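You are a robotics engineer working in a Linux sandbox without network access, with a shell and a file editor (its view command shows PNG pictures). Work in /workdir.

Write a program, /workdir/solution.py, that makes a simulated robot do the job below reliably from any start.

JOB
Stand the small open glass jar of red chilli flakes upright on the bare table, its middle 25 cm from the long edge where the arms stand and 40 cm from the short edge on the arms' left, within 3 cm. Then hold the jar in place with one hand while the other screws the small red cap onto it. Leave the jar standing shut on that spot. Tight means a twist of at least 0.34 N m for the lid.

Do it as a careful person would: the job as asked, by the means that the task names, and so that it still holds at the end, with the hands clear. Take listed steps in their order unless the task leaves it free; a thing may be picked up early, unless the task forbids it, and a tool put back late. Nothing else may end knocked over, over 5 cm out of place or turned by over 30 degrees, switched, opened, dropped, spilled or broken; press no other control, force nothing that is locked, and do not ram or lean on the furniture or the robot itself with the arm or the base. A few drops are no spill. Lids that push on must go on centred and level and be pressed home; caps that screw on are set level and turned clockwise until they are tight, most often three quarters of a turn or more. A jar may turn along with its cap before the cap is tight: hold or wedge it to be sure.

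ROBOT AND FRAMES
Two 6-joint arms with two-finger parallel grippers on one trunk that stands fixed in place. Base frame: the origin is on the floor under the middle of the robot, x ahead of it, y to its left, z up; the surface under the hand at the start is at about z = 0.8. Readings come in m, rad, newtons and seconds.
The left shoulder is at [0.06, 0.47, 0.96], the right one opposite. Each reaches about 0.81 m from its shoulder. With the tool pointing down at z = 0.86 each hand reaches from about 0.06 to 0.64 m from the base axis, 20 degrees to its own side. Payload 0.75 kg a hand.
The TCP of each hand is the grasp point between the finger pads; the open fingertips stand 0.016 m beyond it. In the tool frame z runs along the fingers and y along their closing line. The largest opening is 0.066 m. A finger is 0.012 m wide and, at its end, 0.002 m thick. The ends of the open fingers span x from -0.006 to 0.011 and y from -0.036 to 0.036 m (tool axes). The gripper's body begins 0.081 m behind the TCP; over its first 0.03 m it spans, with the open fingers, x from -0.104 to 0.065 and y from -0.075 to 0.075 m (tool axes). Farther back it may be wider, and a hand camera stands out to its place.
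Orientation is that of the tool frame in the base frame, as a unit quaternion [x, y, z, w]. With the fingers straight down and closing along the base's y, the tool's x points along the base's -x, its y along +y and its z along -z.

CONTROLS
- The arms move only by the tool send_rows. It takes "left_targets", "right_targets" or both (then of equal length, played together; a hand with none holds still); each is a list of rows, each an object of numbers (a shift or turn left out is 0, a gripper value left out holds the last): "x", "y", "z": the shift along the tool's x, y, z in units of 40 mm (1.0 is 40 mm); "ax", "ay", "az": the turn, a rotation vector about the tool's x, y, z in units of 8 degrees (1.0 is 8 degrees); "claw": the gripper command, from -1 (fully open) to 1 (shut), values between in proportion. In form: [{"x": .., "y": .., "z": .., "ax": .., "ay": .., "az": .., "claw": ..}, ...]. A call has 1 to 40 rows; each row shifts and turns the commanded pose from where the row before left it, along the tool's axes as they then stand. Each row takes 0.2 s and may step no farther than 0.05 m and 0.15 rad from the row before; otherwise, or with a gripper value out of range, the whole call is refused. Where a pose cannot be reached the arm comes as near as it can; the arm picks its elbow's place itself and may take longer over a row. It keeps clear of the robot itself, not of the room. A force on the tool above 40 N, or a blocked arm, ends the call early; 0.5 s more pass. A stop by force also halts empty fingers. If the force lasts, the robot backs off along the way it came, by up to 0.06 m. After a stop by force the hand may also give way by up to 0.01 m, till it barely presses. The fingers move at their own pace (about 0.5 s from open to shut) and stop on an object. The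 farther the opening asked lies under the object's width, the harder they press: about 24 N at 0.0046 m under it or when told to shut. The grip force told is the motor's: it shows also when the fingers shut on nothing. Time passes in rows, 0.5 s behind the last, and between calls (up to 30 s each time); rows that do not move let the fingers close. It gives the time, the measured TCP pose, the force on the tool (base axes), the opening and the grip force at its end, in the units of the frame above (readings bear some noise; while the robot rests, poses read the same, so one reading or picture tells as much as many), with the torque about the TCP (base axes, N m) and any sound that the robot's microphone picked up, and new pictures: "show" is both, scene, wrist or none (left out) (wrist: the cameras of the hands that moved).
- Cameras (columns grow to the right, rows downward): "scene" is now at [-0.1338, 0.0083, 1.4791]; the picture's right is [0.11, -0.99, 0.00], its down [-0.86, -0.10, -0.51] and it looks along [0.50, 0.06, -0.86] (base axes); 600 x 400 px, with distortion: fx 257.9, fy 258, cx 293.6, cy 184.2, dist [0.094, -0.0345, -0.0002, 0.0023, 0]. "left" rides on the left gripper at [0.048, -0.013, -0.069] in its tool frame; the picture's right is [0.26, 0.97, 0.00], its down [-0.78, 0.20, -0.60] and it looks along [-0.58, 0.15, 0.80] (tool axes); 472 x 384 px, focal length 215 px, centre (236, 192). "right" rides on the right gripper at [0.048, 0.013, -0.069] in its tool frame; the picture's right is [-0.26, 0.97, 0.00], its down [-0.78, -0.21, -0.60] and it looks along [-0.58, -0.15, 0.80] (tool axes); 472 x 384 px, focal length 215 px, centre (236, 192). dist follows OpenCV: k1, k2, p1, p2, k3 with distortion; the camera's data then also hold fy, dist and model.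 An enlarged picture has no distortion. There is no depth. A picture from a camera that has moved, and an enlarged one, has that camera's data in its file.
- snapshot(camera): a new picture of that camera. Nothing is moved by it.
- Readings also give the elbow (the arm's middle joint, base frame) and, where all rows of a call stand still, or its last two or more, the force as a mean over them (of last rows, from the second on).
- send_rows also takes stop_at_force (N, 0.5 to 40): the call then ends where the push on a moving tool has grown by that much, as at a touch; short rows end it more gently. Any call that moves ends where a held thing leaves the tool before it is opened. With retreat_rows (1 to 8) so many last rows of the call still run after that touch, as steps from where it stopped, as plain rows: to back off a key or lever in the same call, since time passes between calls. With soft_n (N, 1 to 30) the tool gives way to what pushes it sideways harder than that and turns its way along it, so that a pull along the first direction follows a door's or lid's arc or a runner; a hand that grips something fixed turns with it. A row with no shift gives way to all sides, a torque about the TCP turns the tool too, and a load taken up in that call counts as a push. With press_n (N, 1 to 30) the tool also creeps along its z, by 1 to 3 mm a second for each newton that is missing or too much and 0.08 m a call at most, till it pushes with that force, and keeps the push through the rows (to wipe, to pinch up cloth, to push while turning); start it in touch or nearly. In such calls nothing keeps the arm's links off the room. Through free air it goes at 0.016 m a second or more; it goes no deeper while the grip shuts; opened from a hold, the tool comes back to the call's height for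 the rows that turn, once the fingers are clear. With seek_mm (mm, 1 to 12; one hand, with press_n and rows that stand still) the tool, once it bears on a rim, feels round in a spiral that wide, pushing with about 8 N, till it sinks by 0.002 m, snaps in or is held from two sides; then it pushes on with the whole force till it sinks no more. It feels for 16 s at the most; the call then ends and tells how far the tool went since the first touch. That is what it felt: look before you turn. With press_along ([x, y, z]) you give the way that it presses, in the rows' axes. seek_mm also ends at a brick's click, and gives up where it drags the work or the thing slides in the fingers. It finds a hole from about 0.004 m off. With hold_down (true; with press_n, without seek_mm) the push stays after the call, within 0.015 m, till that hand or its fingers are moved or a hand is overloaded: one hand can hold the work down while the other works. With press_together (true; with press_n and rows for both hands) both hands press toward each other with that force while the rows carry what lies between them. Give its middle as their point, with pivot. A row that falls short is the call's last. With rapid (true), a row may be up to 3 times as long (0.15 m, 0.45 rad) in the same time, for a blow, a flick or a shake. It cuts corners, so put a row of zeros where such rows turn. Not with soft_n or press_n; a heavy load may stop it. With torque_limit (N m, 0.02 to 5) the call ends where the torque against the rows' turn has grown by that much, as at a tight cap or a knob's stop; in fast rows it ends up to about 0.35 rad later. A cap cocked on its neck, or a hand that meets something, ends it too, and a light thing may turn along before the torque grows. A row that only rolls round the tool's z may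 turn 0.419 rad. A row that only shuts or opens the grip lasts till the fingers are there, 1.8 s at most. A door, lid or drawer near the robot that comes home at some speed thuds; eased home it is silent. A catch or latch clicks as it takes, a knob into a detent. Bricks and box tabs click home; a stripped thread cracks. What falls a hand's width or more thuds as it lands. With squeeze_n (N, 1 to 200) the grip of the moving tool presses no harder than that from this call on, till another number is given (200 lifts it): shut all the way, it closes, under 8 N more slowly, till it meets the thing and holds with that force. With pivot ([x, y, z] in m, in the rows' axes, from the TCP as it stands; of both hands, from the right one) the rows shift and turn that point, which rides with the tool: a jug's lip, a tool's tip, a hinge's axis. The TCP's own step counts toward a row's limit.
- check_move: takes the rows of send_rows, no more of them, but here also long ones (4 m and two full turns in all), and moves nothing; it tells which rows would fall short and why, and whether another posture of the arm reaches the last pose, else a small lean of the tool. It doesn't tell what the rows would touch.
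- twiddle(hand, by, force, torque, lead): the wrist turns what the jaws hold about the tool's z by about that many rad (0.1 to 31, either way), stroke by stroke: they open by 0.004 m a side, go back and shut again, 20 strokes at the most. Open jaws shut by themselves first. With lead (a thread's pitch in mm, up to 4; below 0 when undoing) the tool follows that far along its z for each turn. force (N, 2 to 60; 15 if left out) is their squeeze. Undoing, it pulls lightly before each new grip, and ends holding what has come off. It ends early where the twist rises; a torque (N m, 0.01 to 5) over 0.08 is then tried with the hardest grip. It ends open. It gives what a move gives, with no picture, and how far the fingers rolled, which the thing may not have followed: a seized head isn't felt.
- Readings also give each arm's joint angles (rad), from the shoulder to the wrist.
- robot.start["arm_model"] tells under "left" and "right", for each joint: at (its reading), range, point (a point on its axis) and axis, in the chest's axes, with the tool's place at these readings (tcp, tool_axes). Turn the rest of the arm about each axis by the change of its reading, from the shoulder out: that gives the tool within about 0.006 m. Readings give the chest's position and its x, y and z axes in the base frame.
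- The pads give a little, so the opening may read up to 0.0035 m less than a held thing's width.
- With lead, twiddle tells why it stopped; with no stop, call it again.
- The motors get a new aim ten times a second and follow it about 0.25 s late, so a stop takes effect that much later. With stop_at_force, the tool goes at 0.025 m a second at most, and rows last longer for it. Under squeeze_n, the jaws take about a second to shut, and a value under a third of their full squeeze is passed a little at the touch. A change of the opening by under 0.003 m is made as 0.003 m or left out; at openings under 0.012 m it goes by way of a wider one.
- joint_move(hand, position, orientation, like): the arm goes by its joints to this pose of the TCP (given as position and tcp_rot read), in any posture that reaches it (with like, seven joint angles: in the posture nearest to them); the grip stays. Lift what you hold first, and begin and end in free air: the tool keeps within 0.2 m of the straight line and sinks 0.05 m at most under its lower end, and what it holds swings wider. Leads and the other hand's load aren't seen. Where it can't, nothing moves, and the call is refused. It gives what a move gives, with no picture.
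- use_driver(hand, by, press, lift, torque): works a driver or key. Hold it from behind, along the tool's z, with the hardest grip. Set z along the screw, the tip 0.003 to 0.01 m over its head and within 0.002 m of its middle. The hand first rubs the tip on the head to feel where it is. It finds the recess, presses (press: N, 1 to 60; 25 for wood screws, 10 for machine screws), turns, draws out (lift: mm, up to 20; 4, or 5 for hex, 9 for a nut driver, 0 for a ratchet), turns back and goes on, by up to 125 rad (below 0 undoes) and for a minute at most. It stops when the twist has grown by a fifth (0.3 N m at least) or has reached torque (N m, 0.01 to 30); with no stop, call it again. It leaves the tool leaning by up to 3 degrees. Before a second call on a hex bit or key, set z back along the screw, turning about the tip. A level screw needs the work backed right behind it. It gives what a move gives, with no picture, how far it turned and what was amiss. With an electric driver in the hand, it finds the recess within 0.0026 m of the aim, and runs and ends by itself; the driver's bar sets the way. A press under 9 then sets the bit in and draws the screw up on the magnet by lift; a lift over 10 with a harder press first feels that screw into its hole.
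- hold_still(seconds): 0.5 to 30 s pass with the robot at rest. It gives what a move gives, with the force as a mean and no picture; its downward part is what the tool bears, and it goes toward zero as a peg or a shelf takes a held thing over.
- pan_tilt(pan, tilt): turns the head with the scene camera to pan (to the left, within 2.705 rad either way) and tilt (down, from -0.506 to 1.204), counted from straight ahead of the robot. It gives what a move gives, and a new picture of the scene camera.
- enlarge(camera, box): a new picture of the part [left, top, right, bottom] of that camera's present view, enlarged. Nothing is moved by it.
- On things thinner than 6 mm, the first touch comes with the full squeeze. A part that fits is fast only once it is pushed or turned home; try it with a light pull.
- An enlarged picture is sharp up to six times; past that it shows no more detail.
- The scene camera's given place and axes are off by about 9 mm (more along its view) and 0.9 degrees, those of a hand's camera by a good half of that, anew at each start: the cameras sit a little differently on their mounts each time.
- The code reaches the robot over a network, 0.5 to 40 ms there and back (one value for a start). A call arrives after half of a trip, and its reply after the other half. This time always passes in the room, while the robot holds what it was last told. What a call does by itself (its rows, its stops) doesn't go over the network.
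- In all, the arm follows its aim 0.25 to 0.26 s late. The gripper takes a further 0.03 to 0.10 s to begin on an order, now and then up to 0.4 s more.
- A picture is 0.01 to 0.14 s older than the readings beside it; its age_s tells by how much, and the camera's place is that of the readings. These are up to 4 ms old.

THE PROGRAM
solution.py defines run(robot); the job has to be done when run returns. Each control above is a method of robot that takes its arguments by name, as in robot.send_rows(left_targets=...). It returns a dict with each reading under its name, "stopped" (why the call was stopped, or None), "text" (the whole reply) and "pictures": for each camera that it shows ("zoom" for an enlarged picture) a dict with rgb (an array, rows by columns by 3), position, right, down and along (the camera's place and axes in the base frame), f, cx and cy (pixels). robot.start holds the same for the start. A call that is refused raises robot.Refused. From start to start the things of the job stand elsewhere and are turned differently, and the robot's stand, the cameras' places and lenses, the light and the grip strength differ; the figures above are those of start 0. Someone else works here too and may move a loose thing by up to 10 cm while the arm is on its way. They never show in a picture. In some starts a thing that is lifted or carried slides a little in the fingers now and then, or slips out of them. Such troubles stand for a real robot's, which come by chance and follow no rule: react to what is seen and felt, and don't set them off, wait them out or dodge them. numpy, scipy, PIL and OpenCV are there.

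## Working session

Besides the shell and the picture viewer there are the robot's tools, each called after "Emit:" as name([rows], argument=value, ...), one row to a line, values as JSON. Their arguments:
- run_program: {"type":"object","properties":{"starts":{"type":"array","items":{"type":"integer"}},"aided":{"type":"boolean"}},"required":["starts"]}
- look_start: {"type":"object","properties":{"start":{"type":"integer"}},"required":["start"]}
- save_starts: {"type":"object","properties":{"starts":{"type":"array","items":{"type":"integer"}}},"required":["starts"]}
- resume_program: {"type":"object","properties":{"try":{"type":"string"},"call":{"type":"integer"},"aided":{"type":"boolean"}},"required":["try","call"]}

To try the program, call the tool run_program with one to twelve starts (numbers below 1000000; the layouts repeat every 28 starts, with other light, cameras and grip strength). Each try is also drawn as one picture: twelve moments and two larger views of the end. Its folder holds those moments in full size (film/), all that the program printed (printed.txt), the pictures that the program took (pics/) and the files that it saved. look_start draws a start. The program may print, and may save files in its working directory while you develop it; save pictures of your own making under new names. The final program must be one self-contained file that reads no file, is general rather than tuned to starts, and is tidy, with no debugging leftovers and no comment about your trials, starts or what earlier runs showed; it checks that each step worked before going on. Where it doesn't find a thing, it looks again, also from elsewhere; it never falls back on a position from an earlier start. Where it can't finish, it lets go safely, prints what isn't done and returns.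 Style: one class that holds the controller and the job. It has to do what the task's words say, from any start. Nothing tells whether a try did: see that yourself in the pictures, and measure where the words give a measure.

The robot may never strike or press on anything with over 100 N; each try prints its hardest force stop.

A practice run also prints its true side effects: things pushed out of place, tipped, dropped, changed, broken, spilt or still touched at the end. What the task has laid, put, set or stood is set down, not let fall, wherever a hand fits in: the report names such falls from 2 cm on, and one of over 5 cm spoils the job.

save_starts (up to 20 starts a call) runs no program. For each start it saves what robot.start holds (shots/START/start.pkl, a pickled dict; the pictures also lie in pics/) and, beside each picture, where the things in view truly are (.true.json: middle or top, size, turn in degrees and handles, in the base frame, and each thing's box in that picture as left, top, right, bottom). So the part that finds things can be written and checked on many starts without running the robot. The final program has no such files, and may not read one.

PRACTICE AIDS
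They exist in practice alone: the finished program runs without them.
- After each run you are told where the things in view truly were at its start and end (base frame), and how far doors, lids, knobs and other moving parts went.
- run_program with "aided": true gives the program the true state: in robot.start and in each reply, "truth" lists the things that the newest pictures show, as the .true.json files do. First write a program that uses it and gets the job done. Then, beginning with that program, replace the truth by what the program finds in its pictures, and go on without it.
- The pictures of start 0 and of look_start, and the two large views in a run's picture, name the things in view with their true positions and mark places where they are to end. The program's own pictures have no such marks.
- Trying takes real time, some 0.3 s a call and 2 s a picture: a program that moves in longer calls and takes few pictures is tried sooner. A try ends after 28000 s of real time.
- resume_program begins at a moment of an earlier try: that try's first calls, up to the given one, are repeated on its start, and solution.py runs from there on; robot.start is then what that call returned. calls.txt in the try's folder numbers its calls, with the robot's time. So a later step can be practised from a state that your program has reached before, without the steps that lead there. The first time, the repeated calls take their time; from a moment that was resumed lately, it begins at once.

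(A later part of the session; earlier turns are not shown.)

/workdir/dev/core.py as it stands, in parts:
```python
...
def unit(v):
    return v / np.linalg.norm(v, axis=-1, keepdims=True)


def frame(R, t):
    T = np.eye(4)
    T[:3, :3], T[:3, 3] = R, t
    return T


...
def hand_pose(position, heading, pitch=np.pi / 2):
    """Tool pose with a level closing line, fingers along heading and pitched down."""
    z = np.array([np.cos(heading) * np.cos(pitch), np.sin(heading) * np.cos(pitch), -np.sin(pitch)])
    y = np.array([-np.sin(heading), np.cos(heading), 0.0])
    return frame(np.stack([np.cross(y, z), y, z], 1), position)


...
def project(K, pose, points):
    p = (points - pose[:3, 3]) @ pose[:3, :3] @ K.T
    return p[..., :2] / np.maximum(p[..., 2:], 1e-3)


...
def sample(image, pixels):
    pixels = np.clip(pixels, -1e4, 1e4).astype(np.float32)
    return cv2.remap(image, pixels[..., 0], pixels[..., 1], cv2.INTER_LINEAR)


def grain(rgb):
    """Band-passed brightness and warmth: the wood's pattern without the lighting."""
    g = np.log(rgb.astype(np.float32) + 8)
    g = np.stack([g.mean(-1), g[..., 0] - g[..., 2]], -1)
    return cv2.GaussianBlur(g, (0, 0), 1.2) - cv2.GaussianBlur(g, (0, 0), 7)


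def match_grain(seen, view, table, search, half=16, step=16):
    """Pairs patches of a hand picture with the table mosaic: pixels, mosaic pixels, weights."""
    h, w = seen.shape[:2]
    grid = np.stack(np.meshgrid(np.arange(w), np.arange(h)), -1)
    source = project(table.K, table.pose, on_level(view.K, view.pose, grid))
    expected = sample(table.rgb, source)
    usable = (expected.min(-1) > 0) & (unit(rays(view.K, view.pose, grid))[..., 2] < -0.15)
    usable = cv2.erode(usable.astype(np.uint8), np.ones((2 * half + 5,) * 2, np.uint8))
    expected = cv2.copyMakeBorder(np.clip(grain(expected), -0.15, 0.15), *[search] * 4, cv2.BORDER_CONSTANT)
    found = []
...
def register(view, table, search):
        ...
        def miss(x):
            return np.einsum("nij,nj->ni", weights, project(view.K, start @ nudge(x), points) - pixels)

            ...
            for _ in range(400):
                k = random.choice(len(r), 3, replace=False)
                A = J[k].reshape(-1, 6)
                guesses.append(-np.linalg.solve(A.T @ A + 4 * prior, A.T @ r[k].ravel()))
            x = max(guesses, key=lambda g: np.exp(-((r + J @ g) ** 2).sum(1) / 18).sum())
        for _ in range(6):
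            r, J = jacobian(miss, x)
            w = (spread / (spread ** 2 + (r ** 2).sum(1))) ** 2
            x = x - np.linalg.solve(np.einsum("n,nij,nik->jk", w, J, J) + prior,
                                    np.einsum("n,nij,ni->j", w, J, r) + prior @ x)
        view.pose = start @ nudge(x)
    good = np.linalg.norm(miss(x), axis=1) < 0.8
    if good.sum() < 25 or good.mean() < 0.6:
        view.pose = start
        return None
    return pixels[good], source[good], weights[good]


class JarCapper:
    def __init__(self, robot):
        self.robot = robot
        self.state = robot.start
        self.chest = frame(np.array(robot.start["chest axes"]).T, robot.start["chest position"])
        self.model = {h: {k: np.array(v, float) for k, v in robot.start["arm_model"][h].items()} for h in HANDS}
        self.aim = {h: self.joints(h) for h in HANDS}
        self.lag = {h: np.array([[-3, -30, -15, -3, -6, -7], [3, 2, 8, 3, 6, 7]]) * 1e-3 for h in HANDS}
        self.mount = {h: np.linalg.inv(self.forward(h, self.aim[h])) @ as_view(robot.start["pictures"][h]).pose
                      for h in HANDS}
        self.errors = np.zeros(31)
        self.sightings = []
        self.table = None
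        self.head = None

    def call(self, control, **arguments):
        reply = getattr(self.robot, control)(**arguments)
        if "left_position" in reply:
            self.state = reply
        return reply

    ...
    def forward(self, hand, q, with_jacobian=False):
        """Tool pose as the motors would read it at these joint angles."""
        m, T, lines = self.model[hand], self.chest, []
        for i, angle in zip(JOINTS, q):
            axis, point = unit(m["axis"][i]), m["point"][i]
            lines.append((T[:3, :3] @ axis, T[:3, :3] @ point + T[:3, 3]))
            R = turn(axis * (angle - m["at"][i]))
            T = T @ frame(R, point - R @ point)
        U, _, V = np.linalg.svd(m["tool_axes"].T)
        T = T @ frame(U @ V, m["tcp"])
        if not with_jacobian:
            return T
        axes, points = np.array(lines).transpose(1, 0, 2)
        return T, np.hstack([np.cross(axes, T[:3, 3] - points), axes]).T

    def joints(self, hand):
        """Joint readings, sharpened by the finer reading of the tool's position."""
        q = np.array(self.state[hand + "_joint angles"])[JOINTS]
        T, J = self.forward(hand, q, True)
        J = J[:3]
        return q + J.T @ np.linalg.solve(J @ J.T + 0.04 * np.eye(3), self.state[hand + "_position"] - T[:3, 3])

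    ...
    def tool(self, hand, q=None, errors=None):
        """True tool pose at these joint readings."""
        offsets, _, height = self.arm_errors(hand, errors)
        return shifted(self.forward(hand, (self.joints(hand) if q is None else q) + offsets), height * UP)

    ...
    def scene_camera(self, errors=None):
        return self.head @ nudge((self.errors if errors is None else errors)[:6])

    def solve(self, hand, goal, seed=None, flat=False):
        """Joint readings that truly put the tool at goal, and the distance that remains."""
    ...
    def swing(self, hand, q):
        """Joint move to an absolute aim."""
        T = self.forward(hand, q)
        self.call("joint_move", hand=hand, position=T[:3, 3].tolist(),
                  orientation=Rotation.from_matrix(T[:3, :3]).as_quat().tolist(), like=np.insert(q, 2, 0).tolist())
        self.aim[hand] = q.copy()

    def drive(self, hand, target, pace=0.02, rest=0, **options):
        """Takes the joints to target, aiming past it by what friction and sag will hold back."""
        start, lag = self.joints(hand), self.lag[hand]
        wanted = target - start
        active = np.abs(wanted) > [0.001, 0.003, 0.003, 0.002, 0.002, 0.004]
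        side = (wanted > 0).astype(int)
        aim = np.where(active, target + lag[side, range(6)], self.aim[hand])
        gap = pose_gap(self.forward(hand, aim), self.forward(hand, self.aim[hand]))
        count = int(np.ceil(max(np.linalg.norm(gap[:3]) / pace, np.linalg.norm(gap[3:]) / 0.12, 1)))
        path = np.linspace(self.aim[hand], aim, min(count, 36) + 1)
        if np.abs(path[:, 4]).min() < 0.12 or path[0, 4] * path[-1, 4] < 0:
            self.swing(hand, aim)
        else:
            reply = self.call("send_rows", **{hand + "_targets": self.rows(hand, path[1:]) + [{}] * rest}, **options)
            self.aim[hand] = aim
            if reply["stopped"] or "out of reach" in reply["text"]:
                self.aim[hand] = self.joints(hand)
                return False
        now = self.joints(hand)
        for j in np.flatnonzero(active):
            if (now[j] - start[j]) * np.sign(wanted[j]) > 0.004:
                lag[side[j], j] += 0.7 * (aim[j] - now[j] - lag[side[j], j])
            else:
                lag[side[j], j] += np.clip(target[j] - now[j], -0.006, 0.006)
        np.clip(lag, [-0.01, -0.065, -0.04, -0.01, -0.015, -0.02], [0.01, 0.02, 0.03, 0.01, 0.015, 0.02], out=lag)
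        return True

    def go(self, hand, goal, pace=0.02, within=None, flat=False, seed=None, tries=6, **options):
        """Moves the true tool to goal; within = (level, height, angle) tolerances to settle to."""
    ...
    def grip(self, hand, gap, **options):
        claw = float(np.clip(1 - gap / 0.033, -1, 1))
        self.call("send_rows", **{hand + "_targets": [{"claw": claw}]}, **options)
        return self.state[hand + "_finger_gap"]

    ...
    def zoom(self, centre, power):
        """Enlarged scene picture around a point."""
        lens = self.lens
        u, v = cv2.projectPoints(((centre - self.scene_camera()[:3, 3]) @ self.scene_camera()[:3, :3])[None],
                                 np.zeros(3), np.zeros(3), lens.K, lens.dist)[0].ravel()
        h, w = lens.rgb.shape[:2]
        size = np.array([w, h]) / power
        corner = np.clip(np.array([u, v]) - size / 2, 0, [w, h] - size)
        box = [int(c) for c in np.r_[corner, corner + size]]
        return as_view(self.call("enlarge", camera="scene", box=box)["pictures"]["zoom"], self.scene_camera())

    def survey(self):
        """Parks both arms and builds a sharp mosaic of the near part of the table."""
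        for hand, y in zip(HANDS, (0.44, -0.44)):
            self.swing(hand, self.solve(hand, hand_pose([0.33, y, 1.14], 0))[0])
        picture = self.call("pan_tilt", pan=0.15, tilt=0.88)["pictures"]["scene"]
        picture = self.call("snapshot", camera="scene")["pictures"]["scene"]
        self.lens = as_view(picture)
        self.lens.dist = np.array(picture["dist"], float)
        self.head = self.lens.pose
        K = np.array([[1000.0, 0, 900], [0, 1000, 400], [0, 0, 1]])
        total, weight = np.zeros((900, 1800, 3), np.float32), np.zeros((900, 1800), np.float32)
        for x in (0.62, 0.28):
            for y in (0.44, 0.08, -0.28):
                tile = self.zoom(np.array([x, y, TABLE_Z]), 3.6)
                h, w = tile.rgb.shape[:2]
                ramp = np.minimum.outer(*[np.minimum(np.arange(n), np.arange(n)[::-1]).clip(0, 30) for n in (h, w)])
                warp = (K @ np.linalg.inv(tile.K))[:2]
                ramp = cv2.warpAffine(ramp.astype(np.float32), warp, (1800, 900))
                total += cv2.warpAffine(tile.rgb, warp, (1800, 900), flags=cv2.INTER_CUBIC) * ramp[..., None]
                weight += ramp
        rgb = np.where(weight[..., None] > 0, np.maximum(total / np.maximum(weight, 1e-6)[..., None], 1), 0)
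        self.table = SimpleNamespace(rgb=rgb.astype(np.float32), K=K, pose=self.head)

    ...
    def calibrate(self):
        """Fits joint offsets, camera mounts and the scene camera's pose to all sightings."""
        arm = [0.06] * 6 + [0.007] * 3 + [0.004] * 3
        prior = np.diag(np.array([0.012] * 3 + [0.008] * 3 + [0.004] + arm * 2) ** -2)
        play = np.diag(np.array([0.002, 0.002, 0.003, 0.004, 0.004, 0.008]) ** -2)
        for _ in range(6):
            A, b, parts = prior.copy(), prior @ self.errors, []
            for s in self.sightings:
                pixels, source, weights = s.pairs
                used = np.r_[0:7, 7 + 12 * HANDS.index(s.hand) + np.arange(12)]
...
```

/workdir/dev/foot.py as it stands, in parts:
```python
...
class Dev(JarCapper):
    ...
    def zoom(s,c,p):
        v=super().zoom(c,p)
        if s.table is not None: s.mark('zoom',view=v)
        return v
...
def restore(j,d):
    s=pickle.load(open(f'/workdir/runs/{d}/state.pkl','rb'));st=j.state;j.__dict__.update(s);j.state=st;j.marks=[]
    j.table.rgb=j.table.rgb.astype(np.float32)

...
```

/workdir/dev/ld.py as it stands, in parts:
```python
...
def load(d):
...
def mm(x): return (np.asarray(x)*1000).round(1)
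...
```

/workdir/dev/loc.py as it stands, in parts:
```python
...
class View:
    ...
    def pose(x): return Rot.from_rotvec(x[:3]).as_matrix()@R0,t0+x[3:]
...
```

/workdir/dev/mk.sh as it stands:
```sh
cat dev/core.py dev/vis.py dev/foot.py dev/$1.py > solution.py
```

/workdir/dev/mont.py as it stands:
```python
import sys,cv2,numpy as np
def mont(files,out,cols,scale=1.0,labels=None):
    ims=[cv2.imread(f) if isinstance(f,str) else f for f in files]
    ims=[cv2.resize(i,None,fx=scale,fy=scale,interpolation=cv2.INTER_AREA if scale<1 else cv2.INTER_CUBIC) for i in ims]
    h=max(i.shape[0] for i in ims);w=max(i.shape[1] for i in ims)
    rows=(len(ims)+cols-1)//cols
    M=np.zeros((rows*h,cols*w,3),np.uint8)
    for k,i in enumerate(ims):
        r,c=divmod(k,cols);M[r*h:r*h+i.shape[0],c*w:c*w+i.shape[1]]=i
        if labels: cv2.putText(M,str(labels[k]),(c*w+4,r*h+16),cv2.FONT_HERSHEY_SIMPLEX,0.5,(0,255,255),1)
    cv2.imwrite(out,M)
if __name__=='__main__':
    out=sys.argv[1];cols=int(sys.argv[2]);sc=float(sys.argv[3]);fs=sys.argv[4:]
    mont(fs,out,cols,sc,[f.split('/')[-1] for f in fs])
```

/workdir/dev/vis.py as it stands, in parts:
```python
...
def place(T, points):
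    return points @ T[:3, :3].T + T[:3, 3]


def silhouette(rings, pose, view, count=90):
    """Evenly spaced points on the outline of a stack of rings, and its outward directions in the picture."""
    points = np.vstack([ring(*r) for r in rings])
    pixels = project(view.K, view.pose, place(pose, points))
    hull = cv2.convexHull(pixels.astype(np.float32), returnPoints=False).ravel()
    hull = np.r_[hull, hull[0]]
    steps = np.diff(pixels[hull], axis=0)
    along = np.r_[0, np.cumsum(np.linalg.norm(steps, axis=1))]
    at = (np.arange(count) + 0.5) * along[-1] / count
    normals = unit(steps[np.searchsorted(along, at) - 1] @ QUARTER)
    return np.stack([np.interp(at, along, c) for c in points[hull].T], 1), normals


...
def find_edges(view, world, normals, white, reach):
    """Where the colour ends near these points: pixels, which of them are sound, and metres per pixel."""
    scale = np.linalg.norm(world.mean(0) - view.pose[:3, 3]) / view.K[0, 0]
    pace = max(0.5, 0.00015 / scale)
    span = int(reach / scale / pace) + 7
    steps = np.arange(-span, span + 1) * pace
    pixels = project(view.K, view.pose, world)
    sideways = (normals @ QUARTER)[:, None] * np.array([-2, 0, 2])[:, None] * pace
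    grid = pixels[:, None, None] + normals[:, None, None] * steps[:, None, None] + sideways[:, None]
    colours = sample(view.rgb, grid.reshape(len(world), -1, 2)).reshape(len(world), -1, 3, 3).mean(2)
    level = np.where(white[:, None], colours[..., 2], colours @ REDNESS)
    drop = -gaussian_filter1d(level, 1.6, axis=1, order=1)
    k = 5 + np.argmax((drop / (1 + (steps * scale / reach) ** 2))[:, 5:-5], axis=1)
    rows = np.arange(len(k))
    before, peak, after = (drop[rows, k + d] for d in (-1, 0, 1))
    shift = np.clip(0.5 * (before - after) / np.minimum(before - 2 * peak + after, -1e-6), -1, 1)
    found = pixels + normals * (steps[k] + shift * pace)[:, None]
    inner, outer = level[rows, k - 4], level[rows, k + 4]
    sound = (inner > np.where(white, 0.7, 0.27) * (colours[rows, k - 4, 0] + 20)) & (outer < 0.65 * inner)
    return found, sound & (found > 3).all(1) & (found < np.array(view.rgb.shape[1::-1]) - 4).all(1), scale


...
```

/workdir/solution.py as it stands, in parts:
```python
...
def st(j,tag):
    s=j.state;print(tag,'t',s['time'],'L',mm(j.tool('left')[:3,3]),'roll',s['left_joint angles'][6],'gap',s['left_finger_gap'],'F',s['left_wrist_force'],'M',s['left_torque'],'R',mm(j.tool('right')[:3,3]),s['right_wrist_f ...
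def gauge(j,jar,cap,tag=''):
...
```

View /workdir/dev/m.png

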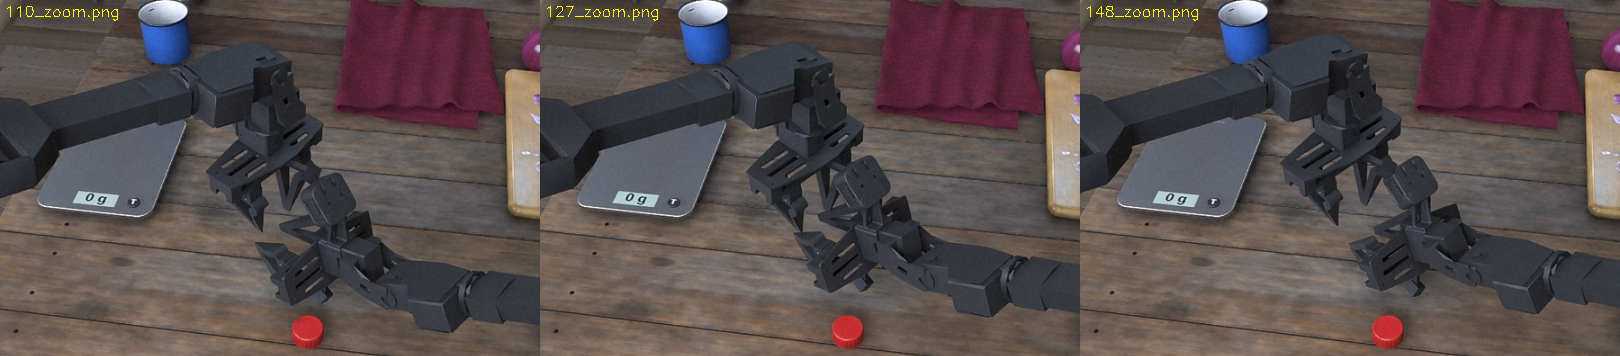

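```bash
cd /workdir; grep "go right" runs/018_start22/out.txt | cut -c1-200; grep "go right" runs/017_start2/out.txt | cut -c1-200;  cat > dev/t.py <<'EOF'
from ld import *
j=load('018_start22')
for d in j.drives:
    if d['hand']=='right' and d['call']>0: print(d['call'],'want',mm(d['target']-d['q0'])[[1,2,4]],'aim move',mm(d['aim']-d['aim0'])[[1,2,4]],'moved',mm(d['q']-d['q0'])[[1,2,4]],'aim-q before',mm(d['aim0']-d['q0'])[[1,2,4]],'after',mm(d['aim']-d['q'])[[1,2,4]],d['q'][[1,2,4]],d['F'])
EOF
cd dev; python3 t.py; cat fric.py
```

```text
    go right 0 [ 0.6 -0.6 -0.1] [-0.02 -0.07 -0.34] t 73.0 F [3.1, 2.9, 5.0]
    go right 0 [ 1.1 -0.6 -1.5] [-0.15  0.47 -0.28] t 89.5 F [-0.3, -0.7, -8.1]
    go right 0 [-0.4  0.2  0.5] [ 0.23 -0.19  0.11] t 106.4 F [-13.8, -18.7, 4.5]
    go right 0 [0.5 0.  2.7] [ 0.07 -0.15  0.07] t 37.1 F [0.7, 0.6, 5.7]
    go right 0 [0.9 0.3 2.6] [ 0.34 -0.36  0.03] t 42.4 F [-16.1, -21.7, -8.5]
    go right 0 [0.1 1.  2.4] [ 0.69 -0.21 -0.18] t 46.6 F [-16.4, -21.6, -4.4]
    go right 0 [0.9 0.3 1.3] [ 0.2  -0.16 -0.2 ] t 49.7 F [2.9, 3.5, 6.2]
    go right 0 [ 0.7 -0.   0.3] [ 0.05 -0.24 -0.28] t 53.0 F [2.7, 3.9, 4.8]
    go right 0 [ 0.5  2.5 16.2] [ 0.86 -1.23  0.36] t 57.9 F [8.7, 10.7, -9.5]
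    go right 1 [ 1.   1.4 12.3] [ 0.52 -0.95  0.17] t 58.8 F [6.4, 7.1, -8.8]
    go right 2 [ 1.5 -0.9  2.5] [-0.32 -0.47  0.11] t 59.7 F [7.2, 11.5, -8.3]
    go right 3 [ 1.2 -0.6  2.7] [ 0.04 -0.11 -0.19] t 60.5 F [7.2, 12.1, -12.3]
    go right 4 [0.5 0.  0.6] [ 0.64 -0.   -0.27] t 61.2 F [3.8, 7.4, -10.0]
    go right 5 [-1.6  0.4 -2.7] [-0.12  0.41  0.28] t 61.9 F [6.6, 9.3, -9.1]
    go right 0 [-0.5  1.4  0.3] [-0.04  0.54  0.04] t 63.9 F [-0.8, -1.2, -9.6]
    go right 0 [ 0.7 -0.5  0.1] [ 0.13  0.22 -0.11] t 66.1 F [-1.8, -1.5, -8.5]
    go right 0 [-0.6 -0.5 -1.6] [ 0.22  0.97 -0.52] t 68.1 F [-9.5, -13.3, 6.2]
    go right 1 [0.6 0.  2.4] [ 0.66  0.15 -0.51] t 68.9 F [-10.3, -19.9, 5.0]
    go right 2 [-0.7 -0.5 -0.2] [-0.    0.61 -0.33] t 69.6 F [-9.1, -12.8, 7.0]
    go right 3 [-0.8 -0.1  0.8] [ 0.25  0.46 -0.19] t 70.4 F [-7.3, -13.0, 4.8]
    go right 0 [ 0.7 -1.2 -0.3] [-0.69 -0.49  0.32] t 72.5 F [-0.1, -1.8, -9.2]
    go right 1 [-0.  -1.1 -1.8] [-0.24 -0.12  0.08] t 73.3 F [3.3, 6.0, -9.0]
21 want [ 213.2  155.  -390. ] aim move [ 231.2  165.7 -393.5] moved [ 216.9  159.8 -391.1] aim-q before [-16.1  -2.7  -2.5] after [-1.7  3.2 -4.8] [-0.0241  1.739   1.4344] [2.6, 0.4, 7.0]
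23 want [ 642.6 -876.6  272.8] aim move [ 644.8 -892.4  281.9] moved [ 646.  -877.7  276.1] aim-q before [-2.8  0.7 -3.2] after [ -4.  -13.9   2.6] [0.6229 0.8638 1.7089] [-14.0, -21.2, -8.3]
25 want [  72.6  -18.6 -674.7] aim move [  74.9  -21.1 -682.2] moved [  71.7  -16.3 -677.7] aim-q before [ -5.3 -11.8   2.3] after [ -2.  -16.6  -2.1] [0.6958 0.8454 1.0315] [-9.1, -11.8, -0.2]
27 want [ 118.5  150.4 -704.6] aim move [ 119.7  170.9 -706.1] moved [ 120.6  160.1 -700.9] aim-q before [ -3.6 -15.8  -1.6] after [-4.4 -5.1 -6.8] [0.8179 1.0048 0.33  ] [1.8, 3.2, 4.4]
30 want [ 170.1  178.5 -625.8] aim move [ 171.8  181.8 -626.6] moved [ 172.9  175.8 -619.5] aim-q before [-5.5 -5.5 -4.8] after [ -6.6   0.6 -11.9] [ 0.9919  1.1809 -0.2914] [2.8, 4.0, 6.1]
31 want [-2.8  2.7 -6.3] aim move [ 0.   0.  -4.4] moved [  2.6   1.7 -12.8] aim-q before [ -6.6   0.6 -11.9] after [-9.2 -1.1 -3.5] [ 0.9945  1.1826 -0.3042] [-0.8, 1.9, 5.9]
32 want [-5.4  1.   6.5] aim move [-26.2   0.   13.7] moved [ 0.3  0.5 11.1] aim-q before [-9.2 -1.1 -3.5] after [-35.7  -1.6  -1. ] [ 0.9948  1.1831 -0.293 ] [6.1, 7.0, -5.2]
33 want [-5.7  0.5 -4.6] aim move [-5.7  0.  -9.1] moved [-0.4  0.  -0. ] aim-q before [-35.7  -1.6  -1. ] after [-41.   -1.7 -10.1] [ 0.9944  1.1832 -0.2931] [5.5, 5.5, -5.1]
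34 want [-5.3  0.5 -4.6] aim move [-5.3  0.  -4.6] moved [ 0.6 -0.4 -5. ] aim-q before [-41.   -1.7 -10.1] after [-47.   -1.3  -9.7] [ 0.9951  1.1828 -0.298 ] [8.1, 14.0, -7.0]
35 want [-6.   0.9  0.4] aim move [-6.  0.  0.] moved [-0.7  0.2 -0.1] aim-q before [-47.   -1.3  -9.7] after [-52.2  -1.5  -9.6] [ 0.9943  1.183  -0.2981] [9.4, 15.7, -8.0]
44 want [-22.8   4.9  14.7] aim move [-24.9   7.5  24.5] moved [-20.2   5.9   8.3] aim-q before [-50.2  -2.8  -9.5] after [-54.8  -1.2   6.8] [ 0.9721  1.1902 -0.2899] [12.1, 17.1, -11.1]
53 want [-17.  -22.5 108.8] aim move [-16.7 -37.3 110.8] moved [-15.2 -24.5 110. ] aim-q before [-54.3  -1.1   2.9] after [-55.8 -13.9   3.7] [ 0.9563  1.1656 -0.1761] [0.3, -1.3, -8.4]
62 want [-10.9 -27.8 108. ] aim move [-10.5 -29.8 109.5] moved [-12.1 -23.8 102.7] aim-q before [-55.7 -12.5   2.5] after [-54.  -18.5   9.3] [ 0.9441  1.1404 -0.0722] [-0.4, -1.1, -9.0]
71 want [ 19.3  -2.4 -14.4] aim move [ 67.5   0.  -29.3] moved [ 19.7  -1.9 -14. ] aim-q before [-54.  -14.3   5.1] after [ -6.2 -12.3 -10.2] [ 0.9638  1.1343 -0.0819] [-11.8, -15.9, 5.8]
80 want [ -6.9 -50.9 146.7] aim move [-52.8 -56.8 160.3] moved [ -3.1 -56.3 151.3] aim-q before [ -8.5 -11.5  -5.9] after [-58.2 -12.    3.2] [0.9629 1.0771 0.0651] [0.0, -0.4, -8.9]
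1 want [   6.4   95.4 -276.6] aim move [  55.4  105.9 -289.1] moved [   6.8   93.9 -275. ] aim-q before [-55.  -11.5   2.4] after [ -6.4   0.5 -11.7] [ 0.9666  1.1706 -0.2091] [3.1, 2.9, 5.0]
14 want [-20.4 -33.6 114.5] aim move [-63.2 -40.7 123.7] moved [-22.9 -29.4 106.2] aim-q before [-15.3  -6.4  -4.7] after [-55.6 -17.8  12.8] [ 0.9526  1.1481 -0.11  ] [-0.3, -0.7, -8.1]
28 want [  6.6 -38.6 109.5] aim move [ 46.7 -40.9 118.8] moved [  7.6 -42.5 117.6] aim-q before [-46.4 -14.2   1. ] after [ -7.3 -12.6   2.3] [0.951  1.102  0.0194] [-13.8, -18.7, 4.5]
import pickle,sys,numpy as np
sys.path.insert(0,'dev')
from base import *
from kin import Arm
idx=[0,1,3,4,5,6]
run=sys.argv[1]
L=pickle.load(open(run+'/log.pkl','rb'));st=L[0][2]
arms={h:Arm(st['arm_model'][h]) for h in('left','right')}
cmd={h:(np.array(st[h+'_position']),Rot.from_quat(st[h+'_tcp_rot']).as_matrix()) for h in arms}
ql={h:np.array(st[h+'_joint angles']) for h in arms}
for n,k,o in L[1:]:
    for h in arms:
        if h+'_targets' in k and n.startswith('send'):
            p,R=cmd[h]
            for r in k[h+'_targets']:
                p=p+R@np.array([r.get(a,0) for a in 'xyz'])*0.04;R=R@Rot.from_rotvec(np.array([r.get(a,0) for a in('ax','ay','az')])*np.radians(8)).as_matrix()
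            cmd[h]=(p,R);q=np.array(o[h+'_joint angles'])
            qc,e=arms[h].ik(p,R,q)
            pf,Rf=arms[h].fk(q)
            s=''
            if h in o.get('pictures',{}):
                pic=o['pictures'][h];Rr=Rot.from_quat(o[h+'_tcp_rot']).as_matrix()
                s=(Rr.T@(pic['position']-o[h+'_position'])*1000).round(1)
            print(h[0],f'{n[10:]:6s}','mv',np.round((q-ql[h])[idx]*1000).astype(int),'lag',np.round((qc-q)[idx]*1000).astype(int),'fk',((pf-o[h+'_position'])*1000).round(1),s)
            ql[h]=q
```

```bash
cd /workdir; cat > dev/s11.py <<'EOF'
def script(j,spy):
    restore(j,'017_start22')
    j.go('left',hand_pose([0.33,0.44,1.1],0),0.035)
    j.go('right',hand_pose([0.46,0.13,0.95],0.98,np.radians(20)),flat=True)
    P=np.array([0.36,0.1,1.0]);eye=j.scene_camera()[:3,3]
    for k in range(2):
        z=unit(np.array([0.25,1,-0.1]));y=unit(P-0.12*z-eye);z=unit(z-y*(z@y));x=np.cross(y,z)
        if k: y,x=x,-y
        if not k and x[2]>0: x,y=-x,-y
        T=frame(np.stack([x,y,z],1),P)
        q,e=j.solve('right',T,np.array([1,0.5,1.2,0.5,-0.5,0.5]));print(q,e)
        j.swing('right',q);j.call('hold_still',seconds=0.5);j.zoom(P-0.12*z,3)
EOF
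sh dev/mk.sh s11
```

```text
(no output)
```

Emit:
resume_program(try="017_start22", call=88, aided=true)

```text
start 22: the program ran to its end; ended at 83 s after 8 calls; force stops 0; side effects: none; picture: runs/019_start22/film.png
truly, at the start (base frame, m): spice jar middle [0.39, -0.277, 0.858], turned -90.0 degrees; plank table top [0.77, -0.39, 0.8], turned -90.0 degrees; lid middle [0.35, 0.07, 0.809], turned -90.0 degrees; cereal bowl middle [0.39, -0.277, 0.834], turned -90.0 degrees
truly, at the end (base frame, m): spice jar middle [0.39, -0.277, 0.858], turned -90.0 degrees; lid middle [0.35, 0.07, 0.809], turned -90.0 degrees; kitchen scale tare button middle [0.524, 0.34, 0.819], slid to -0.0 (shut 0.0, open 0.002); kitchen scale middle [0.61, 0.395, 0.809], turned -90.0 degrees; cereal bowl middle [0.39, -0.277, 0.834], turned -90.0 degrees
truly, parts that move: kitchen scale tare button slides from 0 (shut) to 2 (open) mm: -0 at the start, -0 to -0 on the way, -0 at the end
```

```bash
cd /workdir; cat runs/019_start22/out.txt | cut -c1-200; cat > dev/t.py <<'EOF'
from ld import *
j=load('019_start22');ims=[]
for m in j.marks:
    v=m['view'];T=m['tool']['right'];d=np.linalg.inv(T)@v.pose[:,3];a=0 if abs(d[1])>abs(d[0]) else 1
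    Z,X=np.meshgrid(np.arange(-0.32,0.03,0.00025),np.arange(-0.125,0.085,0.00025))
    P=np.zeros(Z.shape+(3,));P[...,a]=X;P[...,2]=Z
    im=np.clip(sample(v.rgb,project(v.K,v.pose,place(T,P)))[...,::-1]*1.8,0,255).astype(np.uint8).copy()
    for x in range(-120,81,20): im[(x+125)*4,::4]=(0,255,255);cv2.putText(im,str(x),(0,(x+125)*4),0,0.45,(0,255,0))
    for z in range(-300,21,20): im[::4,(z+320)*4]=(0,255,255);cv2.putText(im,str(z),((z+320)*4,12),0,0.45,(0,255,0))
    ims.append(im);print(d)
mont(ims,'m.png',1,0.9)
EOF
cd dev; python3 t.py
```

```text
    go left 0 [ 0.1  1.3 -0.2] [-0.08  0.18 -0.4 ] t 74.1 F [1.2, -0.4, -9.2]
    go right 0 [ 1.1 -1.6 -5.3] [-0.3   0.55 -0.25] t 75.0 F [14.6, 21.9, -2.0]
[ 0.9275  0.6338  1.5654 -0.7785 -0.8048  1.433 ] 3.337747051439344e-08
[ 0.9275  0.6342  1.5656  2.3642  0.9002 -0.1389] 8.114545476221614e-07
[ 0.0012  0.7075 -0.1455  1.    ]
[ 0.6925 -0.0008 -0.1271  1.    ]
```

View /workdir/dev/m.png

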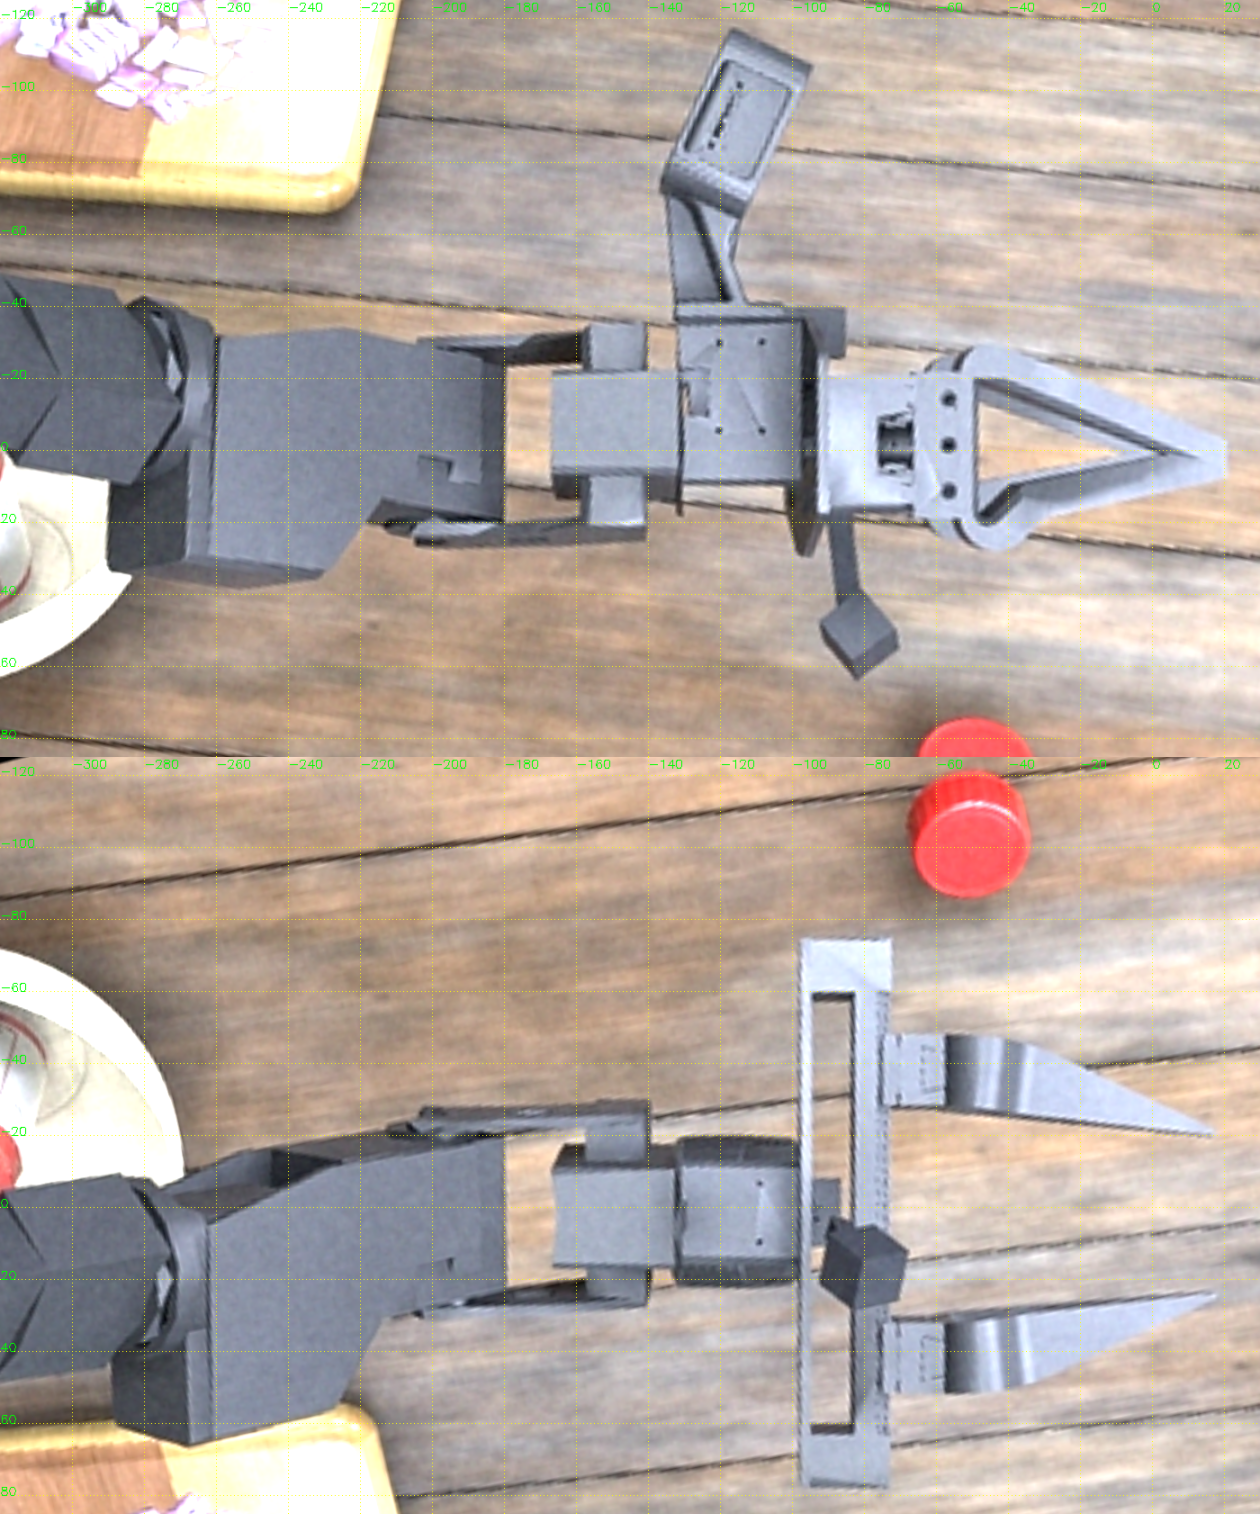

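```bash
cd /workdir; mkdir -p dev/old; cp dev/core.py dev/vis.py dev/foot.py dev/ld.py dev/old/; cat > dev/main.py <<'EOF'
"""Stands a spice jar on a measured spot of the table and screws its cap on.

The right hand moves and holds the jar, the left hand brings and turns the cap. The arms' readings are
a few degrees off, so the hand cameras are first placed on the table's grain to learn those errors.
"""
from types import SimpleNamespace

import cv2
import numpy as np
from scipy.ndimage import gaussian_filter1d, median_filter
from scipy.spatial.transform import Rotation

HANDS = ("left", "right")
JOINTS = [0, 1, 3, 4, 5, 6]
WAIST, SHOULDER, ELBOW, FOREARM, WRIST, ROLL = range(6)
AHEAD, LEFT, UP = np.eye(3)
QUARTER = np.array([[0, -1], [1, 0]])
REDNESS = np.float32([1, -1.5, 0.5])

TABLE_Z = 0.8
FROM_NEAR_EDGE, FROM_LEFT_EDGE, TOLERANCE = 0.25, 0.40, 0.03
TIGHT = 0.34
OPEN = 0.066
PICK_PITCH, HOLD_PITCH = np.radians([60, 12])
PICK_HEIGHT, HOLD_HEIGHT, CAP_HEIGHT = 0.055, 0.062, 0.0185
HALF_STROKE = 0.75
SEATED, HOME = -0.011, -0.014
BOWL_RADIUS, BOWL_RIM = 0.075, TABLE_Z + 0.068

# Rings of (radius, height) over the middle of the foot span what looks red; a label is (radius, from, to).
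CAP = dict(name="cap", hand="left", width=0.039, height=0.018, red_height=0.011, support=0.6, label=None,
           rings=[(0.0195, 0.0), (0.0187, 0.0163), (0.0176, 0.018)])
JAR = dict(name="jar", hand="right", width=0.043, height=0.1, red_height=0.072, support=0.25,
           rings=[(0.018, 0.0025), (0.0208, 0.0043), (0.0208, 0.0715), (0.0188, 0.0726)],
           label=(0.0217, 0.0095, 0.057))

# How far a thing may be from where it is expected: sideways, in height and in tilt.
STANDING, HELD = (0.01, 0.003, 0.02), (0.005, 0.006, 0.1)

# Points that fill the open gripper, from boxes of x, y and z in mm of the tool frame.
GRIPPER = 1e-3 * np.vstack([
    np.stack(np.meshgrid(*[np.linspace(low, high, 9) for low, high in box]), -1).reshape(-1, 3) for box in (
        ((-8, 14), (-38, 38), (-10, 16)), ((-18, 22), (-48, 48), (-35, -10)), ((-28, 28), (-58, 58), (-75, -35)),
        ((-22, 28), (-76, 76), (-100, -75)), ((38, 63), (-26, 26), (-93, -70)), ((-40, 18), (-22, 22), (-140, -100)),
        ((-20, 20), (-30, 30), (-260, -140)), ((-117, -40), (-22, 22), (-138, -95)))])


# Geometry

def turn(vector):
    return cv2.Rodrigues(np.asarray(vector, float))[0]


def rotvec(R):
    return Rotation.from_matrix(R).as_rotvec()


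def unit(v):
    return v / np.linalg.norm(v, axis=-1, keepdims=True)


def frame(R, t):
    T = np.eye(4)
    T[:3, :3], T[:3, 3] = R, t
    return T


def upright(position):
    return frame(np.eye(3), position)


def nudge(x):
    return frame(turn(x[:3]), x[3:6])


def shifted(T, offset):
    return frame(T[:3, :3], T[:3, 3] + offset)


def place(T, points):
    return points @ T[:3, :3].T + T[:3, 3]


def level(heading):
    return np.array([np.cos(heading), np.sin(heading), 0.0])


def on_table(point):
    return np.array([point[0], point[1], TABLE_Z])


def apart(a, b):
    """Distance between two points as seen from above."""
    return np.hypot(a[0] - b[0], a[1] - b[1])


def tilt(T, axis=UP):
    return np.arccos(min(T[:3, 2] @ axis, 1))


def hand_pose(position, heading, pitch=np.pi / 2):
    """Tool pose with a level closing line, fingers along heading and pitched down."""
    y, z = level(heading + np.pi / 2), np.cos(pitch) * level(heading) - np.sin(pitch) * UP
    return frame(np.stack([np.cross(y, z), y, z], 1), position)


def pose_gap(goal, T):
    return np.r_[goal[:3, 3] - T[:3, 3], rotvec(goal[:3, :3] @ T[:3, :3].T)]


def is_within(gap, limits):
    """Whether a pose gap keeps to limits for the sideways distance, the height and the angle."""
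    return np.all(np.array([np.linalg.norm(gap[:2]), abs(gap[2]), np.linalg.norm(gap[3:])]) <= limits)


def jacobian(function, x, step=1e-5):
    y = function(x)
    return y, np.stack([(function(x + step * e) - y) / step for e in np.eye(len(x))], -1)


def clearance(T, centre, radius, top):
    """Room between the gripper at T and an upright cylinder."""
    points = place(T, GRIPPER)
    return np.maximum(apart(points.T, centre) - radius, points[:, 2] - top).min()


# Pictures

def as_view(picture, pose=None, play=(0.003, 0.001)):
    """A picture with its camera; play is how far that may be turned and shifted from pose."""
    K = np.array([[picture["f"], 0, picture["cx"] - 0.5],
                  [0, picture.get("fy", picture["f"]), picture["cy"] - 0.5], [0, 0, 1]])
    if pose is None:
        axes = np.stack([picture["right"], picture["down"], picture["along"]], 1)
        pose = frame(Rotation.from_matrix(axes).as_matrix(), picture["position"])
    return SimpleNamespace(rgb=picture["rgb"].astype(np.float32), K=K, pose=pose, play=play)


def project(K, pose, points):
    p = (points - pose[:3, 3]) @ pose[:3, :3] @ K.T
    return p[..., :2] / np.maximum(p[..., 2:], 1e-3)


def rays(K, pose, pixels):
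    return np.concatenate([pixels, np.ones_like(pixels[..., :1])], -1) @ np.linalg.inv(K).T @ pose[:3, :3].T


def on_level(K, pose, pixels, z=TABLE_Z):
    d = rays(K, pose, pixels)
    return pose[:3, 3] + d * (z - pose[2, 3]) / np.minimum(d[..., 2:], -1e-3)


def sample(image, pixels):
    pixels = np.clip(pixels, -1e4, 1e4).astype(np.float32)
    return cv2.remap(image, pixels[..., 0], pixels[..., 1], cv2.INTER_LINEAR)


def grain(rgb):
    """Band-passed brightness and warmth: the wood's pattern without the lighting."""
    g = np.log(rgb + 8)
    g = np.stack([g.mean(-1), g[..., 0] - g[..., 2]], -1)
    return cv2.GaussianBlur(g, (0, 0), 1.2) - cv2.GaussianBlur(g, (0, 0), 7)


def match_grain(seen, view, table, search, half=16):
    """Pairs patches of a hand picture with the table mosaic: pixels, mosaic pixels, weights."""
    h, w = seen.shape[:2]
    grid = np.stack(np.meshgrid(np.arange(w), np.arange(h)), -1)
    expected = sample(table.rgb, project(table.K, table.pose, on_level(view.K, view.pose, grid)))
    usable = (expected.min(-1) > 0) & (unit(rays(view.K, view.pose, grid))[..., 2] < -0.15)
    usable = cv2.erode(usable.astype(np.uint8), np.ones((2 * half + 5,) * 2, np.uint8))
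    expected = cv2.copyMakeBorder(np.clip(grain(expected), -0.15, 0.15), *[search] * 4, cv2.BORDER_CONSTANT)
    found = []
    for y in range(half, h - half, half):
        for x in range(half, w - half, half):
            patch = seen[y - half:y + half + 1, x - half:x + half + 1]
            if not usable[y, x] or not 0.006 < patch[..., 0].std() < 0.09:
                continue
            window = expected[y - half:y + half + 1 + 2 * search, x - half:x + half + 1 + 2 * search]
            score = cv2.matchTemplate(window, np.clip(patch, -0.15, 0.15), cv2.TM_CCOEFF_NORMED)
            _, best, _, (i, j) = cv2.minMaxLoc(score)
            if best < 0.5 or min(i, j) == 0 or max(i, j) == 2 * search:
                continue
            n = score[j - 1:j + 2, i - 1:i + 2]
            slope = np.array([n[1, 2] - n[1, 0], n[2, 1] - n[0, 1]]) / 2
            skew = (n[2, 2] + n[0, 0] - n[0, 2] - n[2, 0]) / 4
            bend = -np.array([[n[1, 2] + n[1, 0] - 2 * best, skew], [skew, n[2, 1] + n[0, 1] - 2 * best]])
            sharp, axes = np.linalg.eigh(bend)
            if sharp[0] > 1e-4:
                peak = np.array([x + i, y + j]) - search + np.clip(np.linalg.solve(bend, slope), -1, 1)
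                found.append([x, y, *peak, *((axes * np.sqrt(sharp / sharp[1])) @ axes.T).ravel()])
    found = np.array(found).reshape(-1, 8)
    source = project(table.K, table.pose, on_level(view.K, view.pose, found[:, 2:4]))
    return found[:, :2], source, found[:, 4:].reshape(-1, 2, 2)


def register(view, table, search):
    """Lays a hand picture on the table mosaic; gives the pairs that agree, or None."""
    seen, start, x = grain(view.rgb), view.pose, np.zeros(6)
    prior = np.diag([0.1 ** -2] * 3 + [0.03 ** -2] * 3)
    random = np.random.default_rng(0)

    def miss(x):
        return np.einsum("nij,nj->ni", weights, project(view.K, start @ nudge(x), points) - pixels)

    for reach, spread in ((search, 3.0), (8, 1.2), (3, 0.6)):
        pixels, source, weights = match_grain(seen, SimpleNamespace(K=view.K, pose=start @ nudge(x)), table, reach)
        if len(pixels) < 12:
            return None
        points = on_level(table.K, table.pose, source)
        if reach == search:
            r, J = jacobian(miss, x)
            guesses = []
            for _ in range(400):
                k = random.choice(len(r), 3, replace=False)
                A = J[k].reshape(-1, 6)
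                guesses.append(-np.linalg.solve(A.T @ A + 4 * prior, A.T @ r[k].ravel()))
            x = max(guesses, key=lambda g: np.exp(-((r + J @ g) ** 2).sum(1) / 18).sum())
        for _ in range(6):
            r, J = jacobian(miss, x)
            w = (spread / (spread ** 2 + (r ** 2).sum(1))) ** 2
            x = x - np.linalg.solve(np.einsum("n,nij,nik->jk", w, J, J) + prior,
                                    np.einsum("n,nij,ni->j", w, J, r) + prior @ x)
    good = np.linalg.norm(miss(x), axis=1) < 0.8
    if good.sum() < 25 or good.mean() < 0.6:
        return None
    keep = np.flatnonzero(good)[np.linspace(0, good.sum() - 1, min(80, good.sum())).astype(int)]
    return pixels[keep], source[keep], weights[keep]


def straight_steps(table, inward, offsets, stations):
    """Brightness steps over parallel lines on the table's level, at the slant that shows them sharpest.

    Gives each line's step, and the lines as a point on each and their common normal.
    """
    along, best = np.cross(UP, inward), None
    middles = offsets[:, None] * inward + stations.mean() * along + TABLE_Z * UP
    for slant in np.arange(-0.08, 0.081, 0.004):
        points = middles[:, None] + (stations - stations.mean())[:, None] * (along + slant * inward)
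        light = cv2.blur(np.log(sample(table.rgb, project(table.K, table.pose, points)).mean(-1) + 8), (5, 1))
        sharpness = (np.median(np.abs(light[2:] - light[:-2]), axis=1) ** 2).sum()
        if best is None or sharpness > best[0]:
            best = sharpness, light, slant
    light = median_filter(best[1], (11, 1))
    return np.median(light[4:] - light[:-4], axis=1), middles[2:-2], unit(inward - best[2] * along)


def find_goal(table):
    """The spot that the job names, measured from the table's edges; None if they don't show."""
    steps, points, near_normal = straight_steps(table, AHEAD, np.arange(0.12, 0.42, 0.001),
                                                np.arange(-0.3, 0.4, 0.002))
    # The near edge has the front of the board under it, which ends in a second step; seams have none.
    paired = [steps[k] * np.abs(steps[k - 25:k - 12]).max() for k in range(25, len(steps))]
    near = points[25 + np.argmax(paired)]
    steps, points, left_normal = straight_steps(table, -LEFT, np.arange(-0.68, -0.3, 0.001),
                                                near[0] + np.arange(0.03, 0.27, 0.002))
    left = points[np.argmax(np.abs(steps))]
    if max(paired) < 0.008 or np.abs(steps).max() < 0.025:
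        return None
    return np.linalg.solve([near_normal, left_normal, UP],
                           [near @ near_normal + FROM_NEAR_EDGE, left @ left_normal + FROM_LEFT_EDGE, TABLE_Z])


def find_bowl(view, step=0.002):
    """The middle of the pale bowl, or None."""
    grid = np.stack(np.meshgrid(np.arange(0.15, 0.72, step), np.arange(-0.55, 0.45, step), BOWL_RIM), -1)[:, :, 0]
    pale = np.log(sample(view.rgb, project(view.K, view.pose, grid)).min(-1) + 8)
    radius = np.hypot(*np.meshgrid(*[np.arange(-46, 47) * step] * 2)) - BOWL_RADIUS
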